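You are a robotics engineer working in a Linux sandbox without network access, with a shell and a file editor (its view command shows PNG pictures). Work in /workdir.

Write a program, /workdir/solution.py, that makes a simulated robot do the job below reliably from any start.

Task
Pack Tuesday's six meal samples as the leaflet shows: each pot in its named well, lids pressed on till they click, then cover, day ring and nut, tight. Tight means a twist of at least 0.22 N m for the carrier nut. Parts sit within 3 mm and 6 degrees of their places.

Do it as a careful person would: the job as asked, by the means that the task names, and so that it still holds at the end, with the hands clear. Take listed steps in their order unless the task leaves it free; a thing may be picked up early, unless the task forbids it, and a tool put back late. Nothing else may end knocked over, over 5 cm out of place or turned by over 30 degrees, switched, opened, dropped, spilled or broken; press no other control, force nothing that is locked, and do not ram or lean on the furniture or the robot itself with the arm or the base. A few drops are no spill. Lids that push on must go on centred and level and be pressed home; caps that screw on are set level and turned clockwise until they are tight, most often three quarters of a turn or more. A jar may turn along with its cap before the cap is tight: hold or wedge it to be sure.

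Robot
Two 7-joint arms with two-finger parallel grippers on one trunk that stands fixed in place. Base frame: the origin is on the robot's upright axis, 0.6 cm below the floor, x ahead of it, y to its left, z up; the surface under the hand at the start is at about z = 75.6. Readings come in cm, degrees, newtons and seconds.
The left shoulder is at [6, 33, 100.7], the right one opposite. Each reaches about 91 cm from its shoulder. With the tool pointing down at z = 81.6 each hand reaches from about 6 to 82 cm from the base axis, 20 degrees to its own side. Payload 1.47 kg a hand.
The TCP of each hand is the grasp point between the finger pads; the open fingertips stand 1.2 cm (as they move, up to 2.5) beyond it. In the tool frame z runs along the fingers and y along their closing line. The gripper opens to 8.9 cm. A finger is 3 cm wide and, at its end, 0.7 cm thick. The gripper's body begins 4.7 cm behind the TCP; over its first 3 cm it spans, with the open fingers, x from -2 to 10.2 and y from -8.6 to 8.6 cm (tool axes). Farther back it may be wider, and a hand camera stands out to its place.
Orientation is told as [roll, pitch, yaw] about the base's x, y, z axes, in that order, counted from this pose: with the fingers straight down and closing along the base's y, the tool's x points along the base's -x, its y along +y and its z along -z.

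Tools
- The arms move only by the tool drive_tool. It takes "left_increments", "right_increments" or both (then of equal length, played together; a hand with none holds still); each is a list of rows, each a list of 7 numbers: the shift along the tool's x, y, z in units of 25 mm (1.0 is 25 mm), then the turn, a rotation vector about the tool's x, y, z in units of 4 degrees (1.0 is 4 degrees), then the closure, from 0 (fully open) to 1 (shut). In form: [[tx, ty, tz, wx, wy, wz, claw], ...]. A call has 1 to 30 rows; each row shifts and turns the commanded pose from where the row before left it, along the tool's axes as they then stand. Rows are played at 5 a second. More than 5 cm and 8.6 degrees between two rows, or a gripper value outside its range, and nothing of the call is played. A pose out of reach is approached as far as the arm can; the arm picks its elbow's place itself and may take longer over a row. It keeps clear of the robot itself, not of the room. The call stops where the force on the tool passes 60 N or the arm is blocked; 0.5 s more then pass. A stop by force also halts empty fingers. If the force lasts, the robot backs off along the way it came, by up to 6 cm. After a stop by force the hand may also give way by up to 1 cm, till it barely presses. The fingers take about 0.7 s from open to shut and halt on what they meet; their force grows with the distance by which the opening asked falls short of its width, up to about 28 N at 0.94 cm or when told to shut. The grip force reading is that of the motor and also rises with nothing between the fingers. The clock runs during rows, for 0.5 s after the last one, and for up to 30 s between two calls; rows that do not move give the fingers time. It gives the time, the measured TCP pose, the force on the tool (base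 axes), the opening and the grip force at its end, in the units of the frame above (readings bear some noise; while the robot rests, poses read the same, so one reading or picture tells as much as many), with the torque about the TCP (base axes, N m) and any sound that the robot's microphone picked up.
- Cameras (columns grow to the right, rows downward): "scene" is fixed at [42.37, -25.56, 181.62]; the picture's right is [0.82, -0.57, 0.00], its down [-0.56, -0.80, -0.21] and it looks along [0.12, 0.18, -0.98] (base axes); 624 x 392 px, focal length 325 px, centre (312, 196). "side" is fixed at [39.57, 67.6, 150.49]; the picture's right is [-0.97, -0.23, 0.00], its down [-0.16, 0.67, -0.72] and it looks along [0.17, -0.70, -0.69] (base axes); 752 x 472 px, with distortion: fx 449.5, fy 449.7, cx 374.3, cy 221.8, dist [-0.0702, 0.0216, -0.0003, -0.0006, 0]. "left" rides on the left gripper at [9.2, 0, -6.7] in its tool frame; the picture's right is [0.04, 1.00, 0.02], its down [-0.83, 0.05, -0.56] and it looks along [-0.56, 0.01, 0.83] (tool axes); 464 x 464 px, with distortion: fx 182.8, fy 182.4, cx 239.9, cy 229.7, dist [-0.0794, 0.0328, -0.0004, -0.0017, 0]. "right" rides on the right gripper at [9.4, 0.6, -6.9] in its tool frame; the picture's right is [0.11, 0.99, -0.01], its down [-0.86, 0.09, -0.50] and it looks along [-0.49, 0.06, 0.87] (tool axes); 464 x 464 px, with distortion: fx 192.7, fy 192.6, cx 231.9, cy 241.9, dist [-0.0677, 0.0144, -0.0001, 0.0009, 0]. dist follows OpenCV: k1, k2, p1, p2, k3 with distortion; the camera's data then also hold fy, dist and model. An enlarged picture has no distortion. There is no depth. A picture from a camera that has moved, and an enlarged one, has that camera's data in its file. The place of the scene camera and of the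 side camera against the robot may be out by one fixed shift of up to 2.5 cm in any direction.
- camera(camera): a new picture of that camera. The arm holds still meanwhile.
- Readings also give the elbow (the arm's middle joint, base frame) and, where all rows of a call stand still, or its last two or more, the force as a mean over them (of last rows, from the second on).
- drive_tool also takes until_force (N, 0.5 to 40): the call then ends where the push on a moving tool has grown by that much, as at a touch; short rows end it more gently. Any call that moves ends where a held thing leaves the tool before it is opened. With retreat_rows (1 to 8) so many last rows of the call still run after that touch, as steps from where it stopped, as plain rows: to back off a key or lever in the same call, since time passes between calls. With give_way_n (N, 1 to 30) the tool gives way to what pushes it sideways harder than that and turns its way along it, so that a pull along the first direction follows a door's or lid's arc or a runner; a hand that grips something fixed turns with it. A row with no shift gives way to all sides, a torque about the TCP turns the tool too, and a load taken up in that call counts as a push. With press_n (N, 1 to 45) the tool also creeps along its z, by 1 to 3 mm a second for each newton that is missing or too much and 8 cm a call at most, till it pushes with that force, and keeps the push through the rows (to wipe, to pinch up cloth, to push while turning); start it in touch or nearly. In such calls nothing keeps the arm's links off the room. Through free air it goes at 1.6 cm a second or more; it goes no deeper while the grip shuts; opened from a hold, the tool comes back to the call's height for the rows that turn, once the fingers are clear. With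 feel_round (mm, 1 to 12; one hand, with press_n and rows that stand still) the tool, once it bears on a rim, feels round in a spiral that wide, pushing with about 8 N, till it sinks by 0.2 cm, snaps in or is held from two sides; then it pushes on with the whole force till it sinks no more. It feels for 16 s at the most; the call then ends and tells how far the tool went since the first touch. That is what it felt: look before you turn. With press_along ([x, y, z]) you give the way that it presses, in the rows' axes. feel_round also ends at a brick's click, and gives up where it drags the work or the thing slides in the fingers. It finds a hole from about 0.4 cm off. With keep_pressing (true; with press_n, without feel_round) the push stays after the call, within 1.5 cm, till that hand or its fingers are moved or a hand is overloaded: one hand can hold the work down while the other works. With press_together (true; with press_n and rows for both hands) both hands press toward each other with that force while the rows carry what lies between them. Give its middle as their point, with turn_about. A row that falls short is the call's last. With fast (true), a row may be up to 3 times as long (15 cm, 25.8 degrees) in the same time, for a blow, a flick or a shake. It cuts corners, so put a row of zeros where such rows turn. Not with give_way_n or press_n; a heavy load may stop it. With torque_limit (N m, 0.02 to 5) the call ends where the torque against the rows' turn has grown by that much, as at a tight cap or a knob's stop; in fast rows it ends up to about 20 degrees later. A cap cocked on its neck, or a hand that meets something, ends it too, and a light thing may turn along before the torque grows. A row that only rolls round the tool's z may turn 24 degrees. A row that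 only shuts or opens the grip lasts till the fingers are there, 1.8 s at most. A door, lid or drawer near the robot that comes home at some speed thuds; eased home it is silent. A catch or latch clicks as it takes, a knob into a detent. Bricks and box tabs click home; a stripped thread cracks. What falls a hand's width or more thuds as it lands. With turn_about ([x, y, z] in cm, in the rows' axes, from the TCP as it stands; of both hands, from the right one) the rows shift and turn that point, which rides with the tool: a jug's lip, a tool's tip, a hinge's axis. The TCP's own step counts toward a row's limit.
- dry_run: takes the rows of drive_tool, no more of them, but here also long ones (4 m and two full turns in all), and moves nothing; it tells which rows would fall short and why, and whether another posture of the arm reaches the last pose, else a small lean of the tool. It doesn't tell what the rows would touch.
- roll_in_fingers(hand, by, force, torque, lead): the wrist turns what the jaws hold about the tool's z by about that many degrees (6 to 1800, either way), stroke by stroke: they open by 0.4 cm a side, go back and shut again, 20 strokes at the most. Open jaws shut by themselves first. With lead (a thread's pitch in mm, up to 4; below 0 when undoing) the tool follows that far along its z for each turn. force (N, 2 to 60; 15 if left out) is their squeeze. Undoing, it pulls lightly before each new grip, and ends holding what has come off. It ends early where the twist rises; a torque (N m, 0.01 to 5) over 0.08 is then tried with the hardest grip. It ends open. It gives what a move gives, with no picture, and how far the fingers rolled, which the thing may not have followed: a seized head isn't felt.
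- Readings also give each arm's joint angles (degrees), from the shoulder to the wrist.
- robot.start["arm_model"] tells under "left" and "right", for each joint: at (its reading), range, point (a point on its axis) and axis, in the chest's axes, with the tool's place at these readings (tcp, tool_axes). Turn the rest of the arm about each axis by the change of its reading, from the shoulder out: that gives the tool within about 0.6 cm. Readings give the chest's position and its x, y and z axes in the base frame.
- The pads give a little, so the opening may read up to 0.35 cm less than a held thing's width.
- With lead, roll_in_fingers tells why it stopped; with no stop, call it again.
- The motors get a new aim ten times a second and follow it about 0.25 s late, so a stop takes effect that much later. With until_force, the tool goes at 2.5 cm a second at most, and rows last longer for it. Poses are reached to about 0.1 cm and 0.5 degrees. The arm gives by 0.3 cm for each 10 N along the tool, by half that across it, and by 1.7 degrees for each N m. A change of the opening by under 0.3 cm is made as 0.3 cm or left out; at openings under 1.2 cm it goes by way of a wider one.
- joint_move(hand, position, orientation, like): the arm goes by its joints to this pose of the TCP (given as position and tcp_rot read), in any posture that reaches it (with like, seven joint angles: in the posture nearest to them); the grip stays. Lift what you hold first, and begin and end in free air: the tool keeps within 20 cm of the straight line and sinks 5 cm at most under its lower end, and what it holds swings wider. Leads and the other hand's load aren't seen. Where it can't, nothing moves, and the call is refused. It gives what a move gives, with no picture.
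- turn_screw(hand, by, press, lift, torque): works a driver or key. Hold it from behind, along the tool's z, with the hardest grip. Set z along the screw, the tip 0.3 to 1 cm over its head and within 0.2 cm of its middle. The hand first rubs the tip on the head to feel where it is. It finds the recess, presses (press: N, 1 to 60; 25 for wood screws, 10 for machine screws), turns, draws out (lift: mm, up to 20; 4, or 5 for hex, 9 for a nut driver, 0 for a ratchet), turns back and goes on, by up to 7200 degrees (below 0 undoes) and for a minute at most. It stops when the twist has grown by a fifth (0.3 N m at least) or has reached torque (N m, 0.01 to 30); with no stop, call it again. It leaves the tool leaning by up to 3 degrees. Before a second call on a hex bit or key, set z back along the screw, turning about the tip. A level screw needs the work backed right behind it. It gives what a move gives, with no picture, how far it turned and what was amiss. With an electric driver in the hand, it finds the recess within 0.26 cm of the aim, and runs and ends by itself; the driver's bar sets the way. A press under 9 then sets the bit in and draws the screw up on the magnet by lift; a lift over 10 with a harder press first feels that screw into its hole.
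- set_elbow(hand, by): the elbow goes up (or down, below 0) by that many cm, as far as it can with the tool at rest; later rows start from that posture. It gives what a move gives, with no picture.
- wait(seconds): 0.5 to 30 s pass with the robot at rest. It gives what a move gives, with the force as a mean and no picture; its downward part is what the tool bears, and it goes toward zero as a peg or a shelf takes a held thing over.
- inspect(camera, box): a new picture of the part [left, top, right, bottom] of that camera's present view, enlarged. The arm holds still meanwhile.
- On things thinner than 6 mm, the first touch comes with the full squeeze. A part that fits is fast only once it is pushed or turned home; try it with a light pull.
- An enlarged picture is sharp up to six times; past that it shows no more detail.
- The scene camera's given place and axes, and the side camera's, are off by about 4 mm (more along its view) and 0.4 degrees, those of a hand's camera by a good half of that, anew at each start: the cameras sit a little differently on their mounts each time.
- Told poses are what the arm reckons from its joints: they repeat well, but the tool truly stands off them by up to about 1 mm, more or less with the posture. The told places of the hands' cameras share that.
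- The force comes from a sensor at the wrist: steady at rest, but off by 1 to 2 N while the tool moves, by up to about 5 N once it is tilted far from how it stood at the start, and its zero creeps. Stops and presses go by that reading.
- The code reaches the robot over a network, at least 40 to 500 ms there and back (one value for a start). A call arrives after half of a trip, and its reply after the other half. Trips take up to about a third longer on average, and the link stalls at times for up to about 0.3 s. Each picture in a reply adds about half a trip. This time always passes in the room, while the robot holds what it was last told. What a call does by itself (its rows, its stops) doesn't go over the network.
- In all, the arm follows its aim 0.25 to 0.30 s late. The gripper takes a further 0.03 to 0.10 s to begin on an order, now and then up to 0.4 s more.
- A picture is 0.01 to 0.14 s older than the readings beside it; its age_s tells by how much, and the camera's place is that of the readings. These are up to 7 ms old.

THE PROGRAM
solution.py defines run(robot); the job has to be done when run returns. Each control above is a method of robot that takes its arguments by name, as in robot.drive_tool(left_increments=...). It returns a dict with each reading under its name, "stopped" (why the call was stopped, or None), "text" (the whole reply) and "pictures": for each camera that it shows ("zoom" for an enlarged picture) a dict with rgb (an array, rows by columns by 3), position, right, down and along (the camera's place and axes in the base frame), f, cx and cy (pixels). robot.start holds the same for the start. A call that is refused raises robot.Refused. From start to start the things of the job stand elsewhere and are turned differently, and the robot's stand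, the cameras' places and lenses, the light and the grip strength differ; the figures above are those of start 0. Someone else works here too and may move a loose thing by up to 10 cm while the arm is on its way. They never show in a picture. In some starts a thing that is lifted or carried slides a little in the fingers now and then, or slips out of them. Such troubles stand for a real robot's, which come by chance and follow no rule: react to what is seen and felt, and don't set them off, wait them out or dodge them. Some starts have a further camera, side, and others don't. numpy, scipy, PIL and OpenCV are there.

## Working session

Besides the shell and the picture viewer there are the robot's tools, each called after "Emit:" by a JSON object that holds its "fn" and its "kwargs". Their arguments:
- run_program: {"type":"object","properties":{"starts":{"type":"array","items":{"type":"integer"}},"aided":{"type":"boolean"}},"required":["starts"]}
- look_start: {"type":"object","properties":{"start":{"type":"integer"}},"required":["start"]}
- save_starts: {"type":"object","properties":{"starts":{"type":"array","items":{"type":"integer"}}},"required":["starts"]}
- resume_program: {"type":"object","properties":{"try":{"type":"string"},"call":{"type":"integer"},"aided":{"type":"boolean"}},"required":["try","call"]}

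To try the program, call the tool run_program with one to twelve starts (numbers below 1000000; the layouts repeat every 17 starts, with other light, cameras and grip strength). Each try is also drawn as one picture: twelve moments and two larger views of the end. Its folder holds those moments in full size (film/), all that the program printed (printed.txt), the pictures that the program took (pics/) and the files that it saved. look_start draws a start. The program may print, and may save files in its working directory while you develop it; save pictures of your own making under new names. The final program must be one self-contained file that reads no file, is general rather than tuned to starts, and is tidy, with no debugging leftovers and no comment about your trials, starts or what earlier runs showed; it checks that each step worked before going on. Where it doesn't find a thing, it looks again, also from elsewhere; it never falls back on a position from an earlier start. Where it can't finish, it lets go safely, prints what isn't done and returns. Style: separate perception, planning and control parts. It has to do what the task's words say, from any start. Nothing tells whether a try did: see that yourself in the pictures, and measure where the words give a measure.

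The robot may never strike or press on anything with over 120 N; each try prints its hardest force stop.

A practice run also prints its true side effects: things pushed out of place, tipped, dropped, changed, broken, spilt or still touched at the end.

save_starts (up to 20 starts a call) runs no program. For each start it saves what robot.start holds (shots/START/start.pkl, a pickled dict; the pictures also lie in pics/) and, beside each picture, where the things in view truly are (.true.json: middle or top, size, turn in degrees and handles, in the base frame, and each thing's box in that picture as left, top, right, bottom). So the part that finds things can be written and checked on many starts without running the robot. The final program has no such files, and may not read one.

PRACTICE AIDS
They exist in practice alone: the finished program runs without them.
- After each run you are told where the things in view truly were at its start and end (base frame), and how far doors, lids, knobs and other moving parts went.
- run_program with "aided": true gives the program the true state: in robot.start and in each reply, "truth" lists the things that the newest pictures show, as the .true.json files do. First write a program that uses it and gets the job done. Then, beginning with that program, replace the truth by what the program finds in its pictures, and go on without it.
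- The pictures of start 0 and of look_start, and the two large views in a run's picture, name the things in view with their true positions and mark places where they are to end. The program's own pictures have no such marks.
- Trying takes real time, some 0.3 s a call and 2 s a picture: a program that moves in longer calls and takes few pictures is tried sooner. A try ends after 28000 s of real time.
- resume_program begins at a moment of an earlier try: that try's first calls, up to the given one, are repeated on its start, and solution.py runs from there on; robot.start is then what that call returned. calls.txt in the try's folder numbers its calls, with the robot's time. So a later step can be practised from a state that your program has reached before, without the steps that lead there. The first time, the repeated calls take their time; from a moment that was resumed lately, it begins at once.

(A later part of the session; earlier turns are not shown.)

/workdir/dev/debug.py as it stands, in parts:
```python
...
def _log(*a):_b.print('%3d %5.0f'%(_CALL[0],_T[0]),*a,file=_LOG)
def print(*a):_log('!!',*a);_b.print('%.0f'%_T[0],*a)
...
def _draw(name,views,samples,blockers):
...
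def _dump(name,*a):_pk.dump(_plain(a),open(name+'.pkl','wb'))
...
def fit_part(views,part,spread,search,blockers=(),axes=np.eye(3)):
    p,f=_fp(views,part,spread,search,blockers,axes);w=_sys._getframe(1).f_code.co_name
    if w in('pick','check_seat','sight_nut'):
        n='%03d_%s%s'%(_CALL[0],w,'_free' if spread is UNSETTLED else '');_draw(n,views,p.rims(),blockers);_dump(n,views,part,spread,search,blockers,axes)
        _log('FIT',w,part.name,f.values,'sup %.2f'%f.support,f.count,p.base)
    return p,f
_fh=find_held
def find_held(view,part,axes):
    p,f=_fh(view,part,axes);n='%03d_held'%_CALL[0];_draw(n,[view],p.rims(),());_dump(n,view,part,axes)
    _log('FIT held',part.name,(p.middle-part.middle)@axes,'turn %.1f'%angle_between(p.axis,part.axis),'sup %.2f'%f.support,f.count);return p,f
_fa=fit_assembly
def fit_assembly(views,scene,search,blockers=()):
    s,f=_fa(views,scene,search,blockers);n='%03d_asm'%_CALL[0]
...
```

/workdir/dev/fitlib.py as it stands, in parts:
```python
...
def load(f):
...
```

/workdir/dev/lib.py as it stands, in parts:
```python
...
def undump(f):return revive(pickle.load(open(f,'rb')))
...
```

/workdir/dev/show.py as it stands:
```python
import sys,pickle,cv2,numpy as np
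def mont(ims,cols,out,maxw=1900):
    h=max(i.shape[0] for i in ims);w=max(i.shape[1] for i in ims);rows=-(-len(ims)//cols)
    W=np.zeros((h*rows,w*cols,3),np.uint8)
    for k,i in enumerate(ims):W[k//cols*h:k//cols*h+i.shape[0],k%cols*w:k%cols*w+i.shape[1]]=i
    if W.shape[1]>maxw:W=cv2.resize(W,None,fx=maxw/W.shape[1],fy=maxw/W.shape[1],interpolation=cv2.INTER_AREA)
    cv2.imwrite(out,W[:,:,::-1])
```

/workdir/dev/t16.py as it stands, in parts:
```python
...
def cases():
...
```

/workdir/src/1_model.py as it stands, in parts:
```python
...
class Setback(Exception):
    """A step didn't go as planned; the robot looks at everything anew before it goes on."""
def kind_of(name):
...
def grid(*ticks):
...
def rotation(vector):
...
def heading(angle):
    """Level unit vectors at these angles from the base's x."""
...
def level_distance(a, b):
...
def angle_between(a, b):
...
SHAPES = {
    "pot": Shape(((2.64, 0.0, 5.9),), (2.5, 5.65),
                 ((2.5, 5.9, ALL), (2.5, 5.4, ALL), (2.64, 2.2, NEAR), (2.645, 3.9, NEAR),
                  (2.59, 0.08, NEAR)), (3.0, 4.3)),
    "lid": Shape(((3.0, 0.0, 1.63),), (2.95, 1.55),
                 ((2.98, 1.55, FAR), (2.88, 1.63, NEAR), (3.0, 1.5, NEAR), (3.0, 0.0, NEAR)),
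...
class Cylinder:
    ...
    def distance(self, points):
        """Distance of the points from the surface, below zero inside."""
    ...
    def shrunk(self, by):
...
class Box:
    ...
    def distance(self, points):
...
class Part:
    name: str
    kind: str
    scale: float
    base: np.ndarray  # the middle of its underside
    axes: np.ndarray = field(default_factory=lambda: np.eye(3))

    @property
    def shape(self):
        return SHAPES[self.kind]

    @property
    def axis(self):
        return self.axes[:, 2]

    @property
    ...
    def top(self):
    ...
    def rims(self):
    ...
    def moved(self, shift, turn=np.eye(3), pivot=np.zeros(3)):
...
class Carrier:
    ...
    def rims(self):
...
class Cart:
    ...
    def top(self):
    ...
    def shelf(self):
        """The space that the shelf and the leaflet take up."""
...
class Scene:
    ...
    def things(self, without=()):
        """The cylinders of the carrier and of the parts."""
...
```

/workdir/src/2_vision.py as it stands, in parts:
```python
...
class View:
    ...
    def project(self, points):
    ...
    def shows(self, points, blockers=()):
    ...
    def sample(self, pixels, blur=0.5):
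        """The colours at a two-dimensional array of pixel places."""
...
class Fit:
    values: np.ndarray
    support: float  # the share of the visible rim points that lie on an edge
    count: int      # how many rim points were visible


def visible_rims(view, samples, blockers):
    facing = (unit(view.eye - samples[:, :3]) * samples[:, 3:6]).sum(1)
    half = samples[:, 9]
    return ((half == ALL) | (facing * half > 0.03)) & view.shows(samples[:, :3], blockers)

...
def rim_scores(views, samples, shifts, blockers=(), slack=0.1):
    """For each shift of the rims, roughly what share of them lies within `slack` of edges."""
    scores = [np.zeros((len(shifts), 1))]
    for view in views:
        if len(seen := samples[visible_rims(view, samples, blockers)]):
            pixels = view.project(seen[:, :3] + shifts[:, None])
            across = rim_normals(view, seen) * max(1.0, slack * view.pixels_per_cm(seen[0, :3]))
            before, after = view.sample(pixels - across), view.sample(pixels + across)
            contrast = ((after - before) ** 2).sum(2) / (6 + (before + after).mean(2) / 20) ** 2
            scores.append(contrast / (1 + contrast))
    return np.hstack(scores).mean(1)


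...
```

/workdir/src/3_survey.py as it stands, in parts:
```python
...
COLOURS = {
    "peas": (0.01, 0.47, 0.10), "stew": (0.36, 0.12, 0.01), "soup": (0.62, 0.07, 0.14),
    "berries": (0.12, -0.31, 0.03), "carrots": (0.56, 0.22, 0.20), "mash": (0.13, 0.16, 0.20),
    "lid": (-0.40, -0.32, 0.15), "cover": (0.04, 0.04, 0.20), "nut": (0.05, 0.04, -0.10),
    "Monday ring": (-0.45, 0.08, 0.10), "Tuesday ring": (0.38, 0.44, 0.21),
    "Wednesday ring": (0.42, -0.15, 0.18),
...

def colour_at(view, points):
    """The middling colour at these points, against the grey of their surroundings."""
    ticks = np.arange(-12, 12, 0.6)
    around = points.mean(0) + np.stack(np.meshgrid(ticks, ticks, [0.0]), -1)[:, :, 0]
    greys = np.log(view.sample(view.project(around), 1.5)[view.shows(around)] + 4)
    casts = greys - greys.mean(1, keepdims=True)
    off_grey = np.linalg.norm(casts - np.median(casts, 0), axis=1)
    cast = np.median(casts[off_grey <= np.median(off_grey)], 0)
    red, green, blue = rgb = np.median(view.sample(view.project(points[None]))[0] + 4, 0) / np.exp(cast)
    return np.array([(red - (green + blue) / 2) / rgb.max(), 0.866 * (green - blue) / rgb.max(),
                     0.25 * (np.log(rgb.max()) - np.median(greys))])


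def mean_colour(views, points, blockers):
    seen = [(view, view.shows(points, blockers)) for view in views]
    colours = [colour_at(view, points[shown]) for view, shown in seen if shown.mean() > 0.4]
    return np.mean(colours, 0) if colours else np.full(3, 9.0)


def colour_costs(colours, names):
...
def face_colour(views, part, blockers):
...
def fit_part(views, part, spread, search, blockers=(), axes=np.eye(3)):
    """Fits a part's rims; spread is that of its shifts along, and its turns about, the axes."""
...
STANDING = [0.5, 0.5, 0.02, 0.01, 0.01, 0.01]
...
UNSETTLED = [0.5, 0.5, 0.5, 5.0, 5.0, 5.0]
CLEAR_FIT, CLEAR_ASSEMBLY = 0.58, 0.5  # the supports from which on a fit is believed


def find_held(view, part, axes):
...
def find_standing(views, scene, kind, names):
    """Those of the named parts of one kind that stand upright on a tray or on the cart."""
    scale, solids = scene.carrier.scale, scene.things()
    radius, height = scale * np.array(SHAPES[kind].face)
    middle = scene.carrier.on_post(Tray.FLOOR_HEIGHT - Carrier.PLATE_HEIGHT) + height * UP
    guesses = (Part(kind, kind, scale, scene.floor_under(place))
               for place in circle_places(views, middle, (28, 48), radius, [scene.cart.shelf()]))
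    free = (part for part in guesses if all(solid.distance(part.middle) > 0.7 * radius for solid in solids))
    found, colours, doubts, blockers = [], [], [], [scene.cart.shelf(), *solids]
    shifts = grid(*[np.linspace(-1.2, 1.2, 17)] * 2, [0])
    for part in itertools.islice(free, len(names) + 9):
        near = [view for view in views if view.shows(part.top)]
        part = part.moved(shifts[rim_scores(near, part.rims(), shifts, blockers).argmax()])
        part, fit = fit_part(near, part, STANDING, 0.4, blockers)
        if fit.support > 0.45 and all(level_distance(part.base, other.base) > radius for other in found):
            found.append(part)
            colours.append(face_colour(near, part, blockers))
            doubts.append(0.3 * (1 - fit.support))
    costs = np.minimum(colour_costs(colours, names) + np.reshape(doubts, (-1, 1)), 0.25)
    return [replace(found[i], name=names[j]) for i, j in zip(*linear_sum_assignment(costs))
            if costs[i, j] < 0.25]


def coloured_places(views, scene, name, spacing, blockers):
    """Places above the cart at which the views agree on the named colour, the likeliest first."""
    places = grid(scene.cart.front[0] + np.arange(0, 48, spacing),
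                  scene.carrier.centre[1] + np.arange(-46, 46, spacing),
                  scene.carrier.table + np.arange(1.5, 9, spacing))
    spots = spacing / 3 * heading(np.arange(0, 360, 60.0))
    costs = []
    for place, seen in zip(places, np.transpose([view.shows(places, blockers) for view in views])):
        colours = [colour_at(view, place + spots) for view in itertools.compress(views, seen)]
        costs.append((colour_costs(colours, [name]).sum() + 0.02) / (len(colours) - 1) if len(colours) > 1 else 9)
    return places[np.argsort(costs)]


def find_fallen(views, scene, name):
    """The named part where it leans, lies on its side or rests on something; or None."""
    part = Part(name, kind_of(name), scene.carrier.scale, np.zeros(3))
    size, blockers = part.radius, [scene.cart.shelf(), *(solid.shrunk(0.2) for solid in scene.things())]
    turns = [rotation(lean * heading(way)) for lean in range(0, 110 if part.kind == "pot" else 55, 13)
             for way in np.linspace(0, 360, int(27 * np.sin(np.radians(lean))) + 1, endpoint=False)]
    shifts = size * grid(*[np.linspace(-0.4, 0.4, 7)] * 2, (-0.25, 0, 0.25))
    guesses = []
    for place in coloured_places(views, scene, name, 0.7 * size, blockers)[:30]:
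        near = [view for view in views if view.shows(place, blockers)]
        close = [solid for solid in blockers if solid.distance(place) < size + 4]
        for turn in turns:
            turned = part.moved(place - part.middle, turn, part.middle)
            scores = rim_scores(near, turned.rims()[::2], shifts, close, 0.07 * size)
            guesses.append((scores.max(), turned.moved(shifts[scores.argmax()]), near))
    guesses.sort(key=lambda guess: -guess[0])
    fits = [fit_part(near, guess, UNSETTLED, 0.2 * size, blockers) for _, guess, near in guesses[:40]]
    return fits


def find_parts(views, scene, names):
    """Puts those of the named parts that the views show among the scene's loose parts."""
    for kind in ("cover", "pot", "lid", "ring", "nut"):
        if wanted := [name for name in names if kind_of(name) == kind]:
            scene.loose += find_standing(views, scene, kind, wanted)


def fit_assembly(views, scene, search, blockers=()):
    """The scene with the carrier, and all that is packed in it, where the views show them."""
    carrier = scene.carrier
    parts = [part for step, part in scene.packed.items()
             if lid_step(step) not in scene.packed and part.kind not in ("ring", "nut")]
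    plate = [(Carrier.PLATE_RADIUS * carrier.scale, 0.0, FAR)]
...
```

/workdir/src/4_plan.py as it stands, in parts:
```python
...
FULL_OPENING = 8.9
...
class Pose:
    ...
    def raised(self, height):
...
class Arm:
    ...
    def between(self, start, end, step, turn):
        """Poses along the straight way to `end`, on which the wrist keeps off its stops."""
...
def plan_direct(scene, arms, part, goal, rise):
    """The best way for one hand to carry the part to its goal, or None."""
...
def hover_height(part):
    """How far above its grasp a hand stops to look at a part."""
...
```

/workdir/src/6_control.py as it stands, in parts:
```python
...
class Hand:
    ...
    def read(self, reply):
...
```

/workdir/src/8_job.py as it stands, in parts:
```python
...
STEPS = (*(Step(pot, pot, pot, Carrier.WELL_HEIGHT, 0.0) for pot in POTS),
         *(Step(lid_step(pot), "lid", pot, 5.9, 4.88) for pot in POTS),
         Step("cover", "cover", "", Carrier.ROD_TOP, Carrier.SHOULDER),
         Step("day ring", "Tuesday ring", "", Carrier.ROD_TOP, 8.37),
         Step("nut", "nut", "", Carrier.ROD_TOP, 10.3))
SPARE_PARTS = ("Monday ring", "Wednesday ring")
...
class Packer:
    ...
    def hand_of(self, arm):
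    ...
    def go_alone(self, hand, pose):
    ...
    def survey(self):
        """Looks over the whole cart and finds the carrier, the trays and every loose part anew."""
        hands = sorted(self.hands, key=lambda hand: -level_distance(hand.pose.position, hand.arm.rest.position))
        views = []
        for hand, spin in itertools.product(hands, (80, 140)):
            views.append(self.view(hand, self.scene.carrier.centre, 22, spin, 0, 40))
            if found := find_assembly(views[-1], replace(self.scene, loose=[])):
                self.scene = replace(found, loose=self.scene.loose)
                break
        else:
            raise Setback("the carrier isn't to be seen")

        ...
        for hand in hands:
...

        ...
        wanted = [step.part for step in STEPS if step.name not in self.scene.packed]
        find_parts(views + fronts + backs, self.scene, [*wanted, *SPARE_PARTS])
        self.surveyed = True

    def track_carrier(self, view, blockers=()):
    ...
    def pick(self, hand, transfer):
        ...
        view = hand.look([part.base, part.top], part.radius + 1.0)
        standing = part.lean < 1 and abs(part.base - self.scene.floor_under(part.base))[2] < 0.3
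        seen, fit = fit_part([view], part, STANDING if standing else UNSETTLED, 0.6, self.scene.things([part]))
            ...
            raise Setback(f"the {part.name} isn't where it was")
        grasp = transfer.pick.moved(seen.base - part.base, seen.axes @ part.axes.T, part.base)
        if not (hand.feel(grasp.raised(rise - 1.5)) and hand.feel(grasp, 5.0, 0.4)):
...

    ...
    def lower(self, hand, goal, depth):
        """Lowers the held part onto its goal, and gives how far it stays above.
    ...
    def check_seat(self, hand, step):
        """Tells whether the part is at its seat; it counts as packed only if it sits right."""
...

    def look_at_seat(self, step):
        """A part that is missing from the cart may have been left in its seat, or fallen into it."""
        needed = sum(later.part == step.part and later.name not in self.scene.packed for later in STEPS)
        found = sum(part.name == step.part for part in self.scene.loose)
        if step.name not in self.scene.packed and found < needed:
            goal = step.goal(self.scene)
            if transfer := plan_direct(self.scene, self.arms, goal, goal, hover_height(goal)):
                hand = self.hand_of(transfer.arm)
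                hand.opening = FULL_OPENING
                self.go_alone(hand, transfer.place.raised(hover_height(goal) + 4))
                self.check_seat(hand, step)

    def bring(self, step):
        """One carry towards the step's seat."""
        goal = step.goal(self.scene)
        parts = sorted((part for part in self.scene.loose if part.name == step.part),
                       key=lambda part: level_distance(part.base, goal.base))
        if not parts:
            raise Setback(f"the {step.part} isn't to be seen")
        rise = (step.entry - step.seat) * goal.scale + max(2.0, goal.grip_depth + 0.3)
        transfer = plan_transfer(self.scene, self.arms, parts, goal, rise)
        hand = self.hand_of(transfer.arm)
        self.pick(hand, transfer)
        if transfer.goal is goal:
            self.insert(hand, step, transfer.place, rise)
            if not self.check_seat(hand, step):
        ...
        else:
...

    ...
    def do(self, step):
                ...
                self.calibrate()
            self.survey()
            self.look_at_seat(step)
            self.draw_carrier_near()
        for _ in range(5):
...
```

```bash
cd /workdir && kill -- -$(cat /tmp/bash_jobs.1000/f8aa7f1dca6e/pid); dev/E <<'E'
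between(3,'def colour_at(','def mean_colour(','''def colours_at(view, points, middle, reach=12):
    """The colours at rows of points, against the grey of the level square round `middle`."""
    ticks = np.linspace(-reach, reach, 40)
    around = middle + np.stack(np.meshgrid(ticks, ticks, [0.0]), -1)[:, :, 0]
    greys = np.log(view.sample(view.project(around), 1.5)[view.shows(around)] + 4)
    casts = greys - greys.mean(1, keepdims=True)
    off_grey = np.linalg.norm(casts - np.median(casts, 0), axis=1)
    cast = np.median(casts[off_grey <= np.median(off_grey)], 0)
    red, green, blue = rgb = np.moveaxis((view.sample(view.project(points)) + 4) / np.exp(cast), 2, 0)
    return np.stack([(red - (green + blue) / 2) / rgb.max(0), 0.866 * (green - blue) / rgb.max(0),
                     0.25 * (np.log(rgb.max(0)) - np.median(greys))], 2)


''')
sub(3,'''    colours = [colour_at(view, points[shown]) for view, shown in seen if shown.mean() > 0.4]
''','''    colours = [np.median(colours_at(view, points[None, shown], points.mean(0))[0], 0)
               for view, shown in seen if shown.mean() > 0.4]
''')
between(3,'def coloured_places(','def find_fallen(','''def coloured_places(views, scene, name, spacing, blockers):
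    """Places above the cart at which the views agree on the named colour, the likeliest first."""
    places = grid(scene.cart.front[0] + np.arange(0, 48, spacing),
                  scene.carrier.centre[1] + np.arange(-46, 46, spacing),
                  scene.carrier.table + np.arange(1.5, 9, spacing))
    spots = places[:, None] + spacing * grid(*[(-0.7, 0, 0.7)] * 2, [0])
    shades = np.linspace(0.5, 1.1, 5)[:, None] * COLOURS[name]
    votes, voters = np.zeros(len(places)), np.full(len(places), 0.5)
    for view in views:
        if (seen := view.shows(places, blockers)).any():
            colours = colours_at(view, spots[seen], places[seen].mean(0), 25)
            misses = ((colours[:, :, None] - shades) ** 2).sum(3) / (shades ** 2).sum(1)
            votes[seen] += np.sqrt(np.exp(-misses.min(2) / 0.2).mean(1))
            voters += seen
    return places[np.argsort(-votes / voters)]


''')
E
cat > dev/t17.py <<'E'
exec(open('/workdir/dev/lib.py').read())
C=pickle.load(open('/tmp/cases.pkl','rb'))
for f,n,t,views,scene,st in C:
    t0=time.time();r=SHAPES[kind_of(n)].stack[0][0]*scene.carrier.scale
    P=coloured_places(views,scene,n,.7*r,[scene.cart.shelf(), *(solid.shrunk(0.2) for solid in scene.things())])
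    rank=np.flatnonzero((np.abs(P-t['centre'])<[.45*r,.45*r,.6*r]).all(1))[:2]
    print(f,n,t['centre'],t.get('tilt'),'standing',st,[p.name for p in scene.loose if level_distance(p.base,t['centre'])<3],'rank',rank,len(P),'%.0fs'%(time.time()-t0),flush=True)
E
time python dev/t17.py
```

```text
_start0/148 mash [61.7, -9.7, 80.2] 68 standing 0 [] rank [161 230] 6500 0s
_start0/249 lid [55.2, -2.7, 83.6] 0 standing 0 [] rank [4] 4048 0s
_start12/088 stew [62.3, 20.0, 80.0] 68 standing 0 [] rank [ 73 220] 8550 0s
_start12/118 soup [53.7, 48.8, 78.6] 89 standing 0 ['stew'] rank [33 66] 8550 0s
_start12/147 berries [50.5, 27.5, 79.6] 79 standing 1 [] rank [1 3] 8550 0s
_start12/242 lid [54.3, 6.3, 77.9] 32 standing 0 [] rank [0 1] 6750 0s
_start12/385 cover [64.9, 28.4, 79.6] 27 standing 0 [] rank [0 3] 440 0s
_start12/416 lid [52.2, 6.4, 77.3] 17 standing 0 [] rank [0] 6750 0s
_start12/442 nut [58.9, 3.7, 76.9] 22 standing 1 [] rank [7957] 34944 1s
_start2/076 peas [64.2, 0.3, 79.0] 104 standing 1 [] rank [24] 7560 0s
_start2/351 cover [54.7, 30.4, 79.9] 26 standing 0 [] rank [0 3] 380 0s
_start3/184 lid [61.0, 7.5, 82.2] 0 standing 0 [] rank [3 4] 4048 0s
_start8/282 lid [43.5, -3.3, 77.0] 34 standing 0 [] rank [0 1] 4048 0s
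_start8/390 cover [52.9, 11.3, 80.8] 39 standing 0 [] rank [41 43] 360 0s
real	0m5.556s
user	0m5.381s
sys	0m0.312s
```

```bash
cd /workdir && sed -i 's/0.7 \* size, blockers)\[:30\]/0.7 * size, blockers)[:80]/' src/3_survey.py && cat > dev/t17.py <<'E'
exec(open('/workdir/dev/lib.py').read())
C=pickle.load(open('/tmp/cases.pkl','rb'))
def one(i):
    f,n,t,views,scene,st=C[i]
    scene.loose=[p for p in scene.loose if not(p.kind==kind_of(n) and level_distance(p.base,t['centre'])<3)]
    t0=time.time();F=find_fallen(views,scene,n)
    R=sorted([(round(fit.support,2),fit.count,j,round(float(np.linalg.norm(p.middle-t['centre'])),1),int(p.lean)) for j,(p,fit) in enumerate(F)],reverse=True)
    return f'{f} {n} {t.get("tilt")} {time.time()-t0:.0f}s good {[r for r in R if r[3]<.9][:3]} bad {[r for r in R if r[3]>=.9][:2]}'
from multiprocessing import Pool
cv2.setNumThreads(0)
for r in Pool(2).imap(one,range(len(C))):print(r,flush=True)
E
time OMP_NUM_THREADS=1 OPENBLAS_NUM_THREADS=1 python dev/t17.py
```

```text
_start0/148 mash 68 60s good [] bad [(0.62, 536, 3, 16.8, 88), (0.59, 528, 1, 16.4, 78)]
_start0/249 lid 0 13s good [(0.78, 211, 18, 0.4, 1), (0.77, 222, 6, 0.4, 0), (0.76, 224, 3, 0.4, 0)] bad [(0.97, 174, 34, 36.4, 2), (0.97, 172, 37, 36.4, 2)]
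_start12/088 stew 68 86s good [(0.89, 822, 0, 0.0, 68)] bad [(0.63, 807, 15, 1.2, 39), (0.62, 421, 37, 5.6, 39)]
_start12/118 soup 89 65s good [(0.82, 327, 39, 0.2, 86), (0.82, 327, 11, 0.2, 86), (0.82, 327, 10, 0.2, 86)] bad [(0.73, 291, 15, 1.9, 29), (0.72, 327, 36, 1.3, 106)]
_start12/147 berries 79 69s good [(0.84, 657, 39, 0.1, 79), (0.84, 657, 35, 0.1, 79), (0.84, 657, 19, 0.1, 79)] bad [(0.72, 133, 4, 13.5, 24), (0.69, 143, 3, 13.0, 27)]
_start12/242 lid 32 19s good [(0.85, 370, 18, 0.1, 30), (0.84, 365, 35, 0.1, 29), (0.84, 337, 24, 0.2, 29)] bad [(0.99, 211, 21, 26.0, 0), (0.99, 210, 32, 26.0, 0)]
_start12/385 cover 27 23s good [] bad [(0.76, 42, 23, 29.0, 48), (0.75, 132, 10, 55.3, 33)]
_start12/416 lid 17 17s good [(0.93, 362, 13, 0.2, 16), (0.93, 361, 32, 0.2, 16), (0.93, 361, 3, 0.2, 16)] bad [(0.98, 164, 12, 25.4, 0), (0.98, 163, 0, 25.4, 0)]
_start12/442 nut 22 15s good [] bad [(0.64, 366, 21, 20.9, 43), (0.63, 372, 36, 21.1, 42)]
_start2/076 peas 104 65s good [] bad [(0.72, 389, 15, 15.6, 11), (0.71, 397, 26, 15.6, 11)]
_start2/351 cover 26 25s good [] bad [(0.85, 134, 0, 31.9, 36), (0.8, 137, 30, 31.4, 36)]
_start3/184 lid 0 16s good [(0.84, 283, 24, 0.1, 0), (0.84, 282, 33, 0.1, 0), (0.84, 282, 31, 0.1, 0)] bad [(0.97, 244, 22, 45.6, 1), (0.97, 239, 17, 45.6, 1)]
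_start8/282 lid 34 17s good [(0.87, 441, 29, 0.1, 34), (0.87, 440, 4, 0.1, 34), (0.87, 440, 3, 0.1, 34)] bad [(0.96, 255, 31, 26.9, 0), (0.96, 199, 11, 26.9, 1)]
_start8/390 cover 39 17s good [] bad [(0.92, 134, 0, 40.5, 40), (0.89, 136, 36, 40.1, 40)]
real	4m19.147s
user	8m21.572s
sys	0m0.755s
```

```bash
cd /workdir && dev/E <<'E'
sub(2,"scores = [np.zeros((len(shifts), 1))]","scores = [np.zeros((len(shifts), len(samples) // 2))]  # rims that few views show count less")
between(3,'def find_fallen(','def find_parts(','''def find_fallen(views, scene, name):
    """The named part where it leans, lies on its side or rests on something; or None."""
    part = Part(name, kind_of(name), scene.carrier.scale, np.zeros(3))
    size, blockers = part.radius, [scene.cart.shelf(), *(solid.shrunk(0.2) for solid in scene.things())]
    turns = [rotation(lean * heading(way)) for lean in range(0, 110 if part.kind == "pot" else 55, 13)
             for way in np.linspace(0, 360, int(27 * np.sin(np.radians(lean))) + 1, endpoint=False)]
    shifts = size * grid(*[np.linspace(-0.4, 0.4, 7)] * 2, (-0.3, -0.15, 0, 0.15, 0.3))

    def rests(guess, slack):
        """Whether it about touches the cart or a thing on it, without sinking into it."""
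        points = np.vstack([guess.rims()[:, :3], guess.middle])
        return abs(min(solid.distance(points).min() for solid in (scene.cart.top(), *blockers)) - 0.3) < slack

    guesses = []
    for place in coloured_places(views, scene, name, 0.7 * size, blockers)[:80]:
        near = [view for view in views if view.shows(place, blockers)]
        close = [solid for solid in blockers if solid.distance(place) < size + 4]
        turned = [part.moved(place - part.middle, turn, part.middle) for turn in turns]
        scores = np.array([rim_scores(near, guess.rims()[::3], shifts, close, 0.07 * size) for guess in turned])
        for index in np.argsort(-scores.max(1))[:3]:
            if rests(guess := turned[index].moved(shifts[scores[index].argmax()]), 0.5 + 0.2 * size):
                guesses.append((scores[index].max(), guess, near))
    found = []
    for _, guess, near in sorted(guesses, key=lambda guess: -guess[0])[:50]:
        for search in (0.25 * size, 0.4):
            guess, fit = fit_part(near, guess, UNSETTLED, search, blockers)
        if rests(guess, 0.7) and colour_costs(face_colour(near, guess, blockers), [name]) < 0.2:
            found.append(replace(guess, clarity=fit.support * fit.count / (fit.count + 30)))
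    return found


''')
sub(1,'''    axes: np.ndarray = field(default_factory=lambda: np.eye(3))
''','''    axes: np.ndarray = field(default_factory=lambda: np.eye(3))
    clarity: float = 1.0  # how well the views from afar bore it out
''')
E
sed -i 's/(round(fit.support,2),fit.count,j,/(round(p.clarity,2),j,/; s/for j,(p,fit) in/for j,p in/' dev/t17.py; time OMP_NUM_THREADS=1 OPENBLAS_NUM_THREADS=1 python dev/t17.py
```

```text
_start0/148 mash 68 77s good [] bad [(0.42, 3, 21.8, 102), (0.39, 1, 21.6, 103)]
_start0/249 lid 0 17s good [] bad [(0.67, 3, 0.1, 2), (0.64, 1, 0.4, 1)]
_start12/088 stew 68 114s good [] bad [(0.49, 8, 8.1, 28), (0.49, 6, 8.4, 34)]
_start12/118 soup 89 80s good [] bad [(0.46, 1, 28.2, 79), (0.45, 0, 28.3, 77)]
_start12/147 berries 79 74s good [] bad [(0.8, 10, 0.1, 79), (0.8, 9, 0.1, 79)]
_start12/242 lid 32 21s good [] bad [(0.8, 13, 0.2, 30), (0.79, 12, 0.2, 30)]
_start12/385 cover 27 30s good [] bad [(0.84, 3, 0.1, 26), (0.83, 1, 0.1, 26)]
_start12/416 lid 17 25s good [] bad [(0.86, 17, 0.2, 16), (0.86, 16, 0.2, 16)]
_start12/442 nut 22 22s good [] bad [(0.51, 1, 14.9, 80), (0.49, 3, 15.9, 84)]
_start2/076 peas 104 86s good [] bad [(0.68, 4, 0.5, 108), (0.68, 3, 0.5, 108)]
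_start2/351 cover 26 35s good [] bad [(0.78, 4, 0.0, 25), (0.78, 1, 0.0, 25)]
_start3/184 lid 0 25s good [(0.78, 6, 0.1, 0), (0.76, 5, 0.1, 0), (0.76, 4, 0.1, 0)] bad []
_start8/282 lid 34 27s good [] bad [(0.82, 8, 0.1, 34), (0.82, 4, 0.1, 34)]
_start8/390 cover 39 22s good [] bad [(0.82, 3, 0.1, 39), (0.82, 1, 0.1, 39)]
real	5m37.553s
user	10m45.071s
sys	0m0.779s
```

```bash
cd /workdir && dev/E <<'E'
between(3,'    def rests(guess','    guesses = []\n    for place in coloured','''    def rests(guess, slack):
        """Whether it about touches the cart or a thing on it, without standing inside of it."""
        points = np.vstack([guess.middle, guess.rims()[:, :3]])
        gaps = np.min([solid.distance(points) for solid in (scene.cart.top(), *blockers)], 0)
        return gaps[0] > 0.2 and gaps.min() < slack and np.quantile(gaps, 0.15) > -slack / 2

''')
sub(3,'if rests(guess, 0.7) and colour_costs(face_colour(near, guess, blockers), [name]) < 0.2:','if rests(guess, 1.0):')
sub(3,'0.5 + 0.2 * size','1.0 + 0.2 * size')
E
sed -i 's/r\[3\]/r[2]/g' dev/t17.py; time OMP_NUM_THREADS=1 OPENBLAS_NUM_THREADS=1 python dev/t17.py; cat dev/t10.py
```

```text
_start0/148 mash 68 68s good [] bad [(0.55, 0, 17.1, 87), (0.54, 8, 17.4, 99)]
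_start0/249 lid 0 17s good [(0.67, 12, 0.1, 2), (0.67, 8, 0.1, 2), (0.66, 7, 0.4, 1)] bad [(0.47, 4, 1.0, 13), (0.46, 3, 10.9, 59)]
_start12/088 stew 68 93s good [(0.86, 0, 0.0, 68)] bad [(0.62, 25, 1.5, 38), (0.61, 2, 1.3, 39)]
_start12/118 soup 89 74s good [(0.75, 46, 0.2, 86)] bad [(0.55, 41, 26.5, 85), (0.55, 27, 36.1, 32)]
_start12/147 berries 79 78s good [(0.8, 40, 0.1, 79), (0.8, 38, 0.1, 79), (0.8, 34, 0.1, 79)] bad [(0.63, 21, 8.6, 28), (0.63, 20, 8.2, 26)]
_start12/242 lid 32 23s good [(0.79, 27, 0.2, 30), (0.79, 9, 0.1, 30), (0.78, 28, 0.1, 30)] bad [(0.85, 11, 26.0, 1), (0.85, 3, 26.0, 1)]
_start12/385 cover 27 28s good [(0.84, 29, 0.1, 26), (0.83, 22, 0.1, 26), (0.35, 23, 0.7, 49)] bad [(0.58, 10, 19.0, 61), (0.58, 7, 18.8, 59)]
_start12/416 lid 17 19s good [(0.86, 31, 0.2, 16), (0.86, 30, 0.2, 16), (0.86, 29, 0.2, 16)] bad [(0.85, 12, 25.4, 0), (0.85, 10, 25.4, 0)]
_start12/442 nut 22 17s good [] bad [(0.51, 1, 14.9, 80), (0.49, 3, 15.9, 84)]
_start2/076 peas 104 67s good [(0.68, 21, 0.5, 108), (0.68, 12, 0.5, 108), (0.68, 8, 0.5, 108)] bad [(0.61, 34, 1.4, 34), (0.6, 33, 1.4, 42)]
_start2/351 cover 26 26s good [(0.78, 29, 0.0, 25), (0.76, 33, 0.0, 25)] bad [(0.7, 17, 52.3, 55), (0.69, 11, 52.3, 56)]
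_start3/184 lid 0 18s good [(0.78, 10, 0.1, 0), (0.76, 8, 0.1, 0), (0.76, 7, 0.1, 0)] bad [(0.48, 15, 1.0, 19), (0.41, 14, 4.3, 37)]
_start8/282 lid 34 21s good [(0.82, 10, 0.1, 34), (0.82, 6, 0.1, 34), (0.82, 4, 0.1, 34)] bad [(0.5, 12, 1.2, 11)]
_start8/390 cover 39 21s good [(0.82, 19, 0.1, 39), (0.82, 4, 0.1, 39), (0.81, 20, 0.1, 39)] bad [(0.62, 27, 48.1, 55), (0.6, 12, 48.1, 54)]
from lib import *
from multiprocessing import Pool
def truth(s):
    T=[]
    for f in glob.glob(f'shots/{s%17}/pics/*.true.json'):
        d=json.load(open(f));T+=d if isinstance(d,list) else d['things']
    return T
def one(f):
    V,sc,names=undump(f);T=truth(int(f.split('start')[1].split('/')[0]));t=time.time();find_parts(V,sc,names);t=time.time()-t;o=[];sup=[]
    miss=list(names)
    for p in sc.loose:
        miss.remove(p.name);c=[x['centre'] for x in T if p.name.lower() in x['name']]
        s=fit_part([v for v in V if v.shows(p.top)],p,STANDING,.2,[sc.cart.shelf(),*sc.things([p])])[1].support;sup.append((p.kind,s))
        if c and level_distance(np.array(c),p.base).min()>.45 or s<.6:o.append('%s %.1f s%.2f'%(p.name,level_distance(np.array(c),p.base).min() if c else -1,s))
    return f,miss,o,t,sup
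if __name__=='__main__':
    R=Pool(2).map(one,sorted(glob.glob(f'runs/{sys.argv[1]}/*_survey.pkl')))
    for f,m,o,t,s in R:
        if m or o:print(f[5:-11],m,o)
    S=[x for r in R for x in r[4]]
    print(len(R),np.mean([r[3] for r in R]),{k:np.percentile([s for kk,s in S if kk==k],[0,5,50]) for k in SHAPES})
real	4m55.701s
user	9m26.270s
sys	0m0.702s
```

```bash
cd /workdir && dev/E <<'E'
sub(3,'''            found.append(replace(guess, clarity=fit.support * fit.count / (fit.count + 30)))
    return found
''','''            found.append(replace(guess, clarity=fit.clarity))
    return max((guess for guess in found if guess.clarity > CLEAR_FIT), key=lambda guess: guess.clarity,
               default=None)
''')
sub(2,'''    count: int      # how many rim points were visible
''','''    count: int      # how many rim points were visible

    @property
    def clarity(self):
        """The support, lessened where it rests on few points."""
        return self.support * self.count / (self.count + 30)
''')
sub(3,'''            found.append(part)
''','''            found.append(replace(part, clarity=fit.clarity))
''')
between(8,'    def look_at_seat(self','    def bring(self','''    def look_at_seat(self, step):
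        """Goes to see whether the step's part is at its seat."""
        goal = step.goal(self.scene)
        if not (transfer := plan_direct(self.scene, self.arms, goal, goal, hover_height(goal))):
            return False
        hand = self.hand_of(transfer.arm)
        hand.opening = FULL_OPENING
        self.go_alone(hand, transfer.place.raised(hover_height(goal) + 4))
        return self.check_seat(hand, step)

    def seek_missing(self, step, views):
        """A part that doesn't stand on the cart may have been left in its seat, or have fallen."""
        needed = sum(later.part == step.part and later.name not in self.scene.packed for later in STEPS)
        found = [part for part in self.scene.loose if part.name == step.part]
        doubtful = [part for part in found if part.clarity < SURE_SIGHT]
        if step.name in self.scene.packed or len(found) - len(doubtful) >= needed:
            return
        sure = [part for part in self.scene.loose if part not in doubtful]
        if self.look_at_seat(step):
            self.scene.loose = [part for part in self.scene.loose if part not in doubtful]
        elif fallen := find_fallen(views, replace(self.scene, loose=sure), step.part):
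            apart = [part for part in doubtful if level_distance(part.middle, fallen.middle) > part.radius]
            self.scene.loose = [*sure, fallen, *apart[:needed - 1]]

''')
sub(8,'''            self.survey()
            self.look_at_seat(step)
''','''            self.seek_missing(step, self.survey())
''')
sub(8,'''        find_parts(views + fronts + backs, self.scene, [*wanted, *SPARE_PARTS])
        self.surveyed = True
''','''        views += fronts + backs
        find_parts(views, self.scene, [*wanted, *SPARE_PARTS])
        self.surveyed = True
        return views
''')
sub(8,'''        """Looks over the whole cart and finds the carrier, the trays and every loose part anew."""''','''        """Finds the carrier, the trays and every standing part anew; gives its views of the cart."""''')
sub(3,'''CLEAR_FIT, CLEAR_ASSEMBLY = 0.58, 0.5  # the supports from which on a fit is believed
''','''CLEAR_FIT, CLEAR_ASSEMBLY = 0.58, 0.5  # the supports from which on a fit is believed
SURE_SIGHT = 0.6  # a part that seems to stand, but less clearly than this, may have fallen over
''')
between(8,'        standing = part.lean < 1','        grasp = transfer.pick','''        seen, fit = find_loose(view, part, [solid.shrunk(0.2) for solid in self.scene.things([part])])
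        if fit.support < CLEAR_FIT or level_distance(seen.middle, part.middle) > 0.8:
            raise Setback(f"the {part.name} isn't where it was")
''')
sub(3,'''def find_held(view''','''def find_loose(view, part, blockers):
    """Fits a part from close by; it keeps its height and its lean unless the view clearly says otherwise."""
    kept, freed = (fit_part([view], part, spread, 0.6, blockers) for spread in (STANDING, UNSETTLED))
    leans = angle_between(freed[0].axis, part.axis) > 3
    return freed if freed[1].support > kept[1].support + (0.1 if leans else 0.2) else kept


def find_held(view''')
sub('/workdir/dev/debug.py',"if w in('pick','check_seat','sight_nut'):","if w in('check_seat','sight_nut'):")
sub('/workdir/dev/debug.py',"_fa=fit_assembly\n","""_fl=find_loose
def find_loose(view,part,bl):
    p,f=_fl(view,part,bl);n='%03d_loose'%_CALL[0];_draw(n,[view],p.rims(),bl);_dump(n,view,part,bl)
    _log('FIT pick',part.name,p.middle-part.middle,'lean %.1f'%p.lean,'sup %.2f'%f.support,f.count,p.base);return p,f
_ff=find_fallen
def find_fallen(*a):
    p=_ff(*a);_log('FALLEN',a[2],p and (p.middle,round(p.lean),round(p.clarity,2)));return p
_fa=fit_assembly
""")
E
cat > dev/t18.py <<'E'
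from lib import *
from multiprocessing import Pool
cv2.setNumThreads(0)
def one(f):
    V,sc,names=undump(f);find_parts(V,sc,names);tf=f.replace('survey','truth');T=pickle.load(open(tf,'rb')) if os.path.exists(tf) else None
    o=[]
    for p in sc.loose:
        ok=True
        if T and 'day ring' not in p.name:ok=any(p.name.lower() in t['name'] and level_distance(p.middle,t['centre'])<.6 and t.get('tilt',0)%180<3 for t in T)
        o.append((p.kind,ok,round(p.clarity,2)))
    return o
R=sum(Pool(2).map(one,sorted(glob.glob('runs/024*/*_survey.pkl'))+sorted(glob.glob('runs/026*/*_survey.pkl'))[::2]),[])
for k in SHAPES:print(k,'true',np.percentile([c for kk,ok,c in R if kk==k and ok],[0,1,5,20,50]),'false',sorted(c for kk,ok,c in R if kk==k and not ok))
n=0
for f in sorted(glob.glob('runs/024*/*_pick.pkl')):
    V,part,_,_,bl,_=undump(f);p,fit=find_loose(V[0],part,[b.shrunk(.2) for b in bl]);n+=1
    if p.lean>.2 or fit.support<.7:print(f,p.name,round(p.lean,1),p.middle-part.middle,round(fit.support,2))
print(n)
E
time OMP_NUM_THREADS=1 OPENBLAS_NUM_THREADS=1 python dev/t18.py
```

```text
pot true [0.55 0.59 0.7  0.74 0.79] false [0.45, 0.46, 0.46, 0.46, 0.47, 0.47, 0.47, 0.48, 0.48, 0.48, 0.49, 0.49, 0.49, 0.5, 0.5, 0.51]
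lid true [0.66 0.68 0.72 0.76 0.81] false [0.46, 0.47]
cover true [0.63 0.63 0.78 0.9  0.91] false []
ring true [0.56 0.57 0.64 0.74 0.8 ] false []
nut true [0.7  0.71 0.75 0.84 0.86] false []
runs/024_start108/117_pick.pkl berries 0.0 [-0.03  0.2   0.01] 0.17
runs/024_start109/133_pick.pkl lid 0.0 [ 0.2  -0.06  0.01] 0.13
runs/024_start110/095_pick.pkl berries 0.0 [ 0.07 -0.32  0.  ] 0.05
runs/024_start111/299_pick.pkl cover 4.7 [-0.19 -0.18  0.37] 0.94
runs/024_start111/327_pick.pkl cover 4.7 [-0.09 -0.1   0.24] 0.96
runs/024_start113/132_pick.pkl lid 0.0 [ 0.02 -0.18  0.03] 0.65
runs/024_start113/156_pick.pkl lid 0.0 [-0.16  0.37  0.  ] 0.05
runs/024_start114/177_pick.pkl lid 0.0 [-0.02  0.01  0.01] 0.26
runs/024_start114/249_pick.pkl lid 4.5 [-0.03 -0.02 -0.1 ] 0.91
runs/024_start115/076_pick.pkl soup 0.0 [-0.01  0.54  0.  ] 0.12
runs/024_start120/188_pick.pkl lid 3.7 [-0.03  0.07 -0.07] 0.87
160
real	2m19.612s
user	3m53.729s
sys	0m2.385s
```

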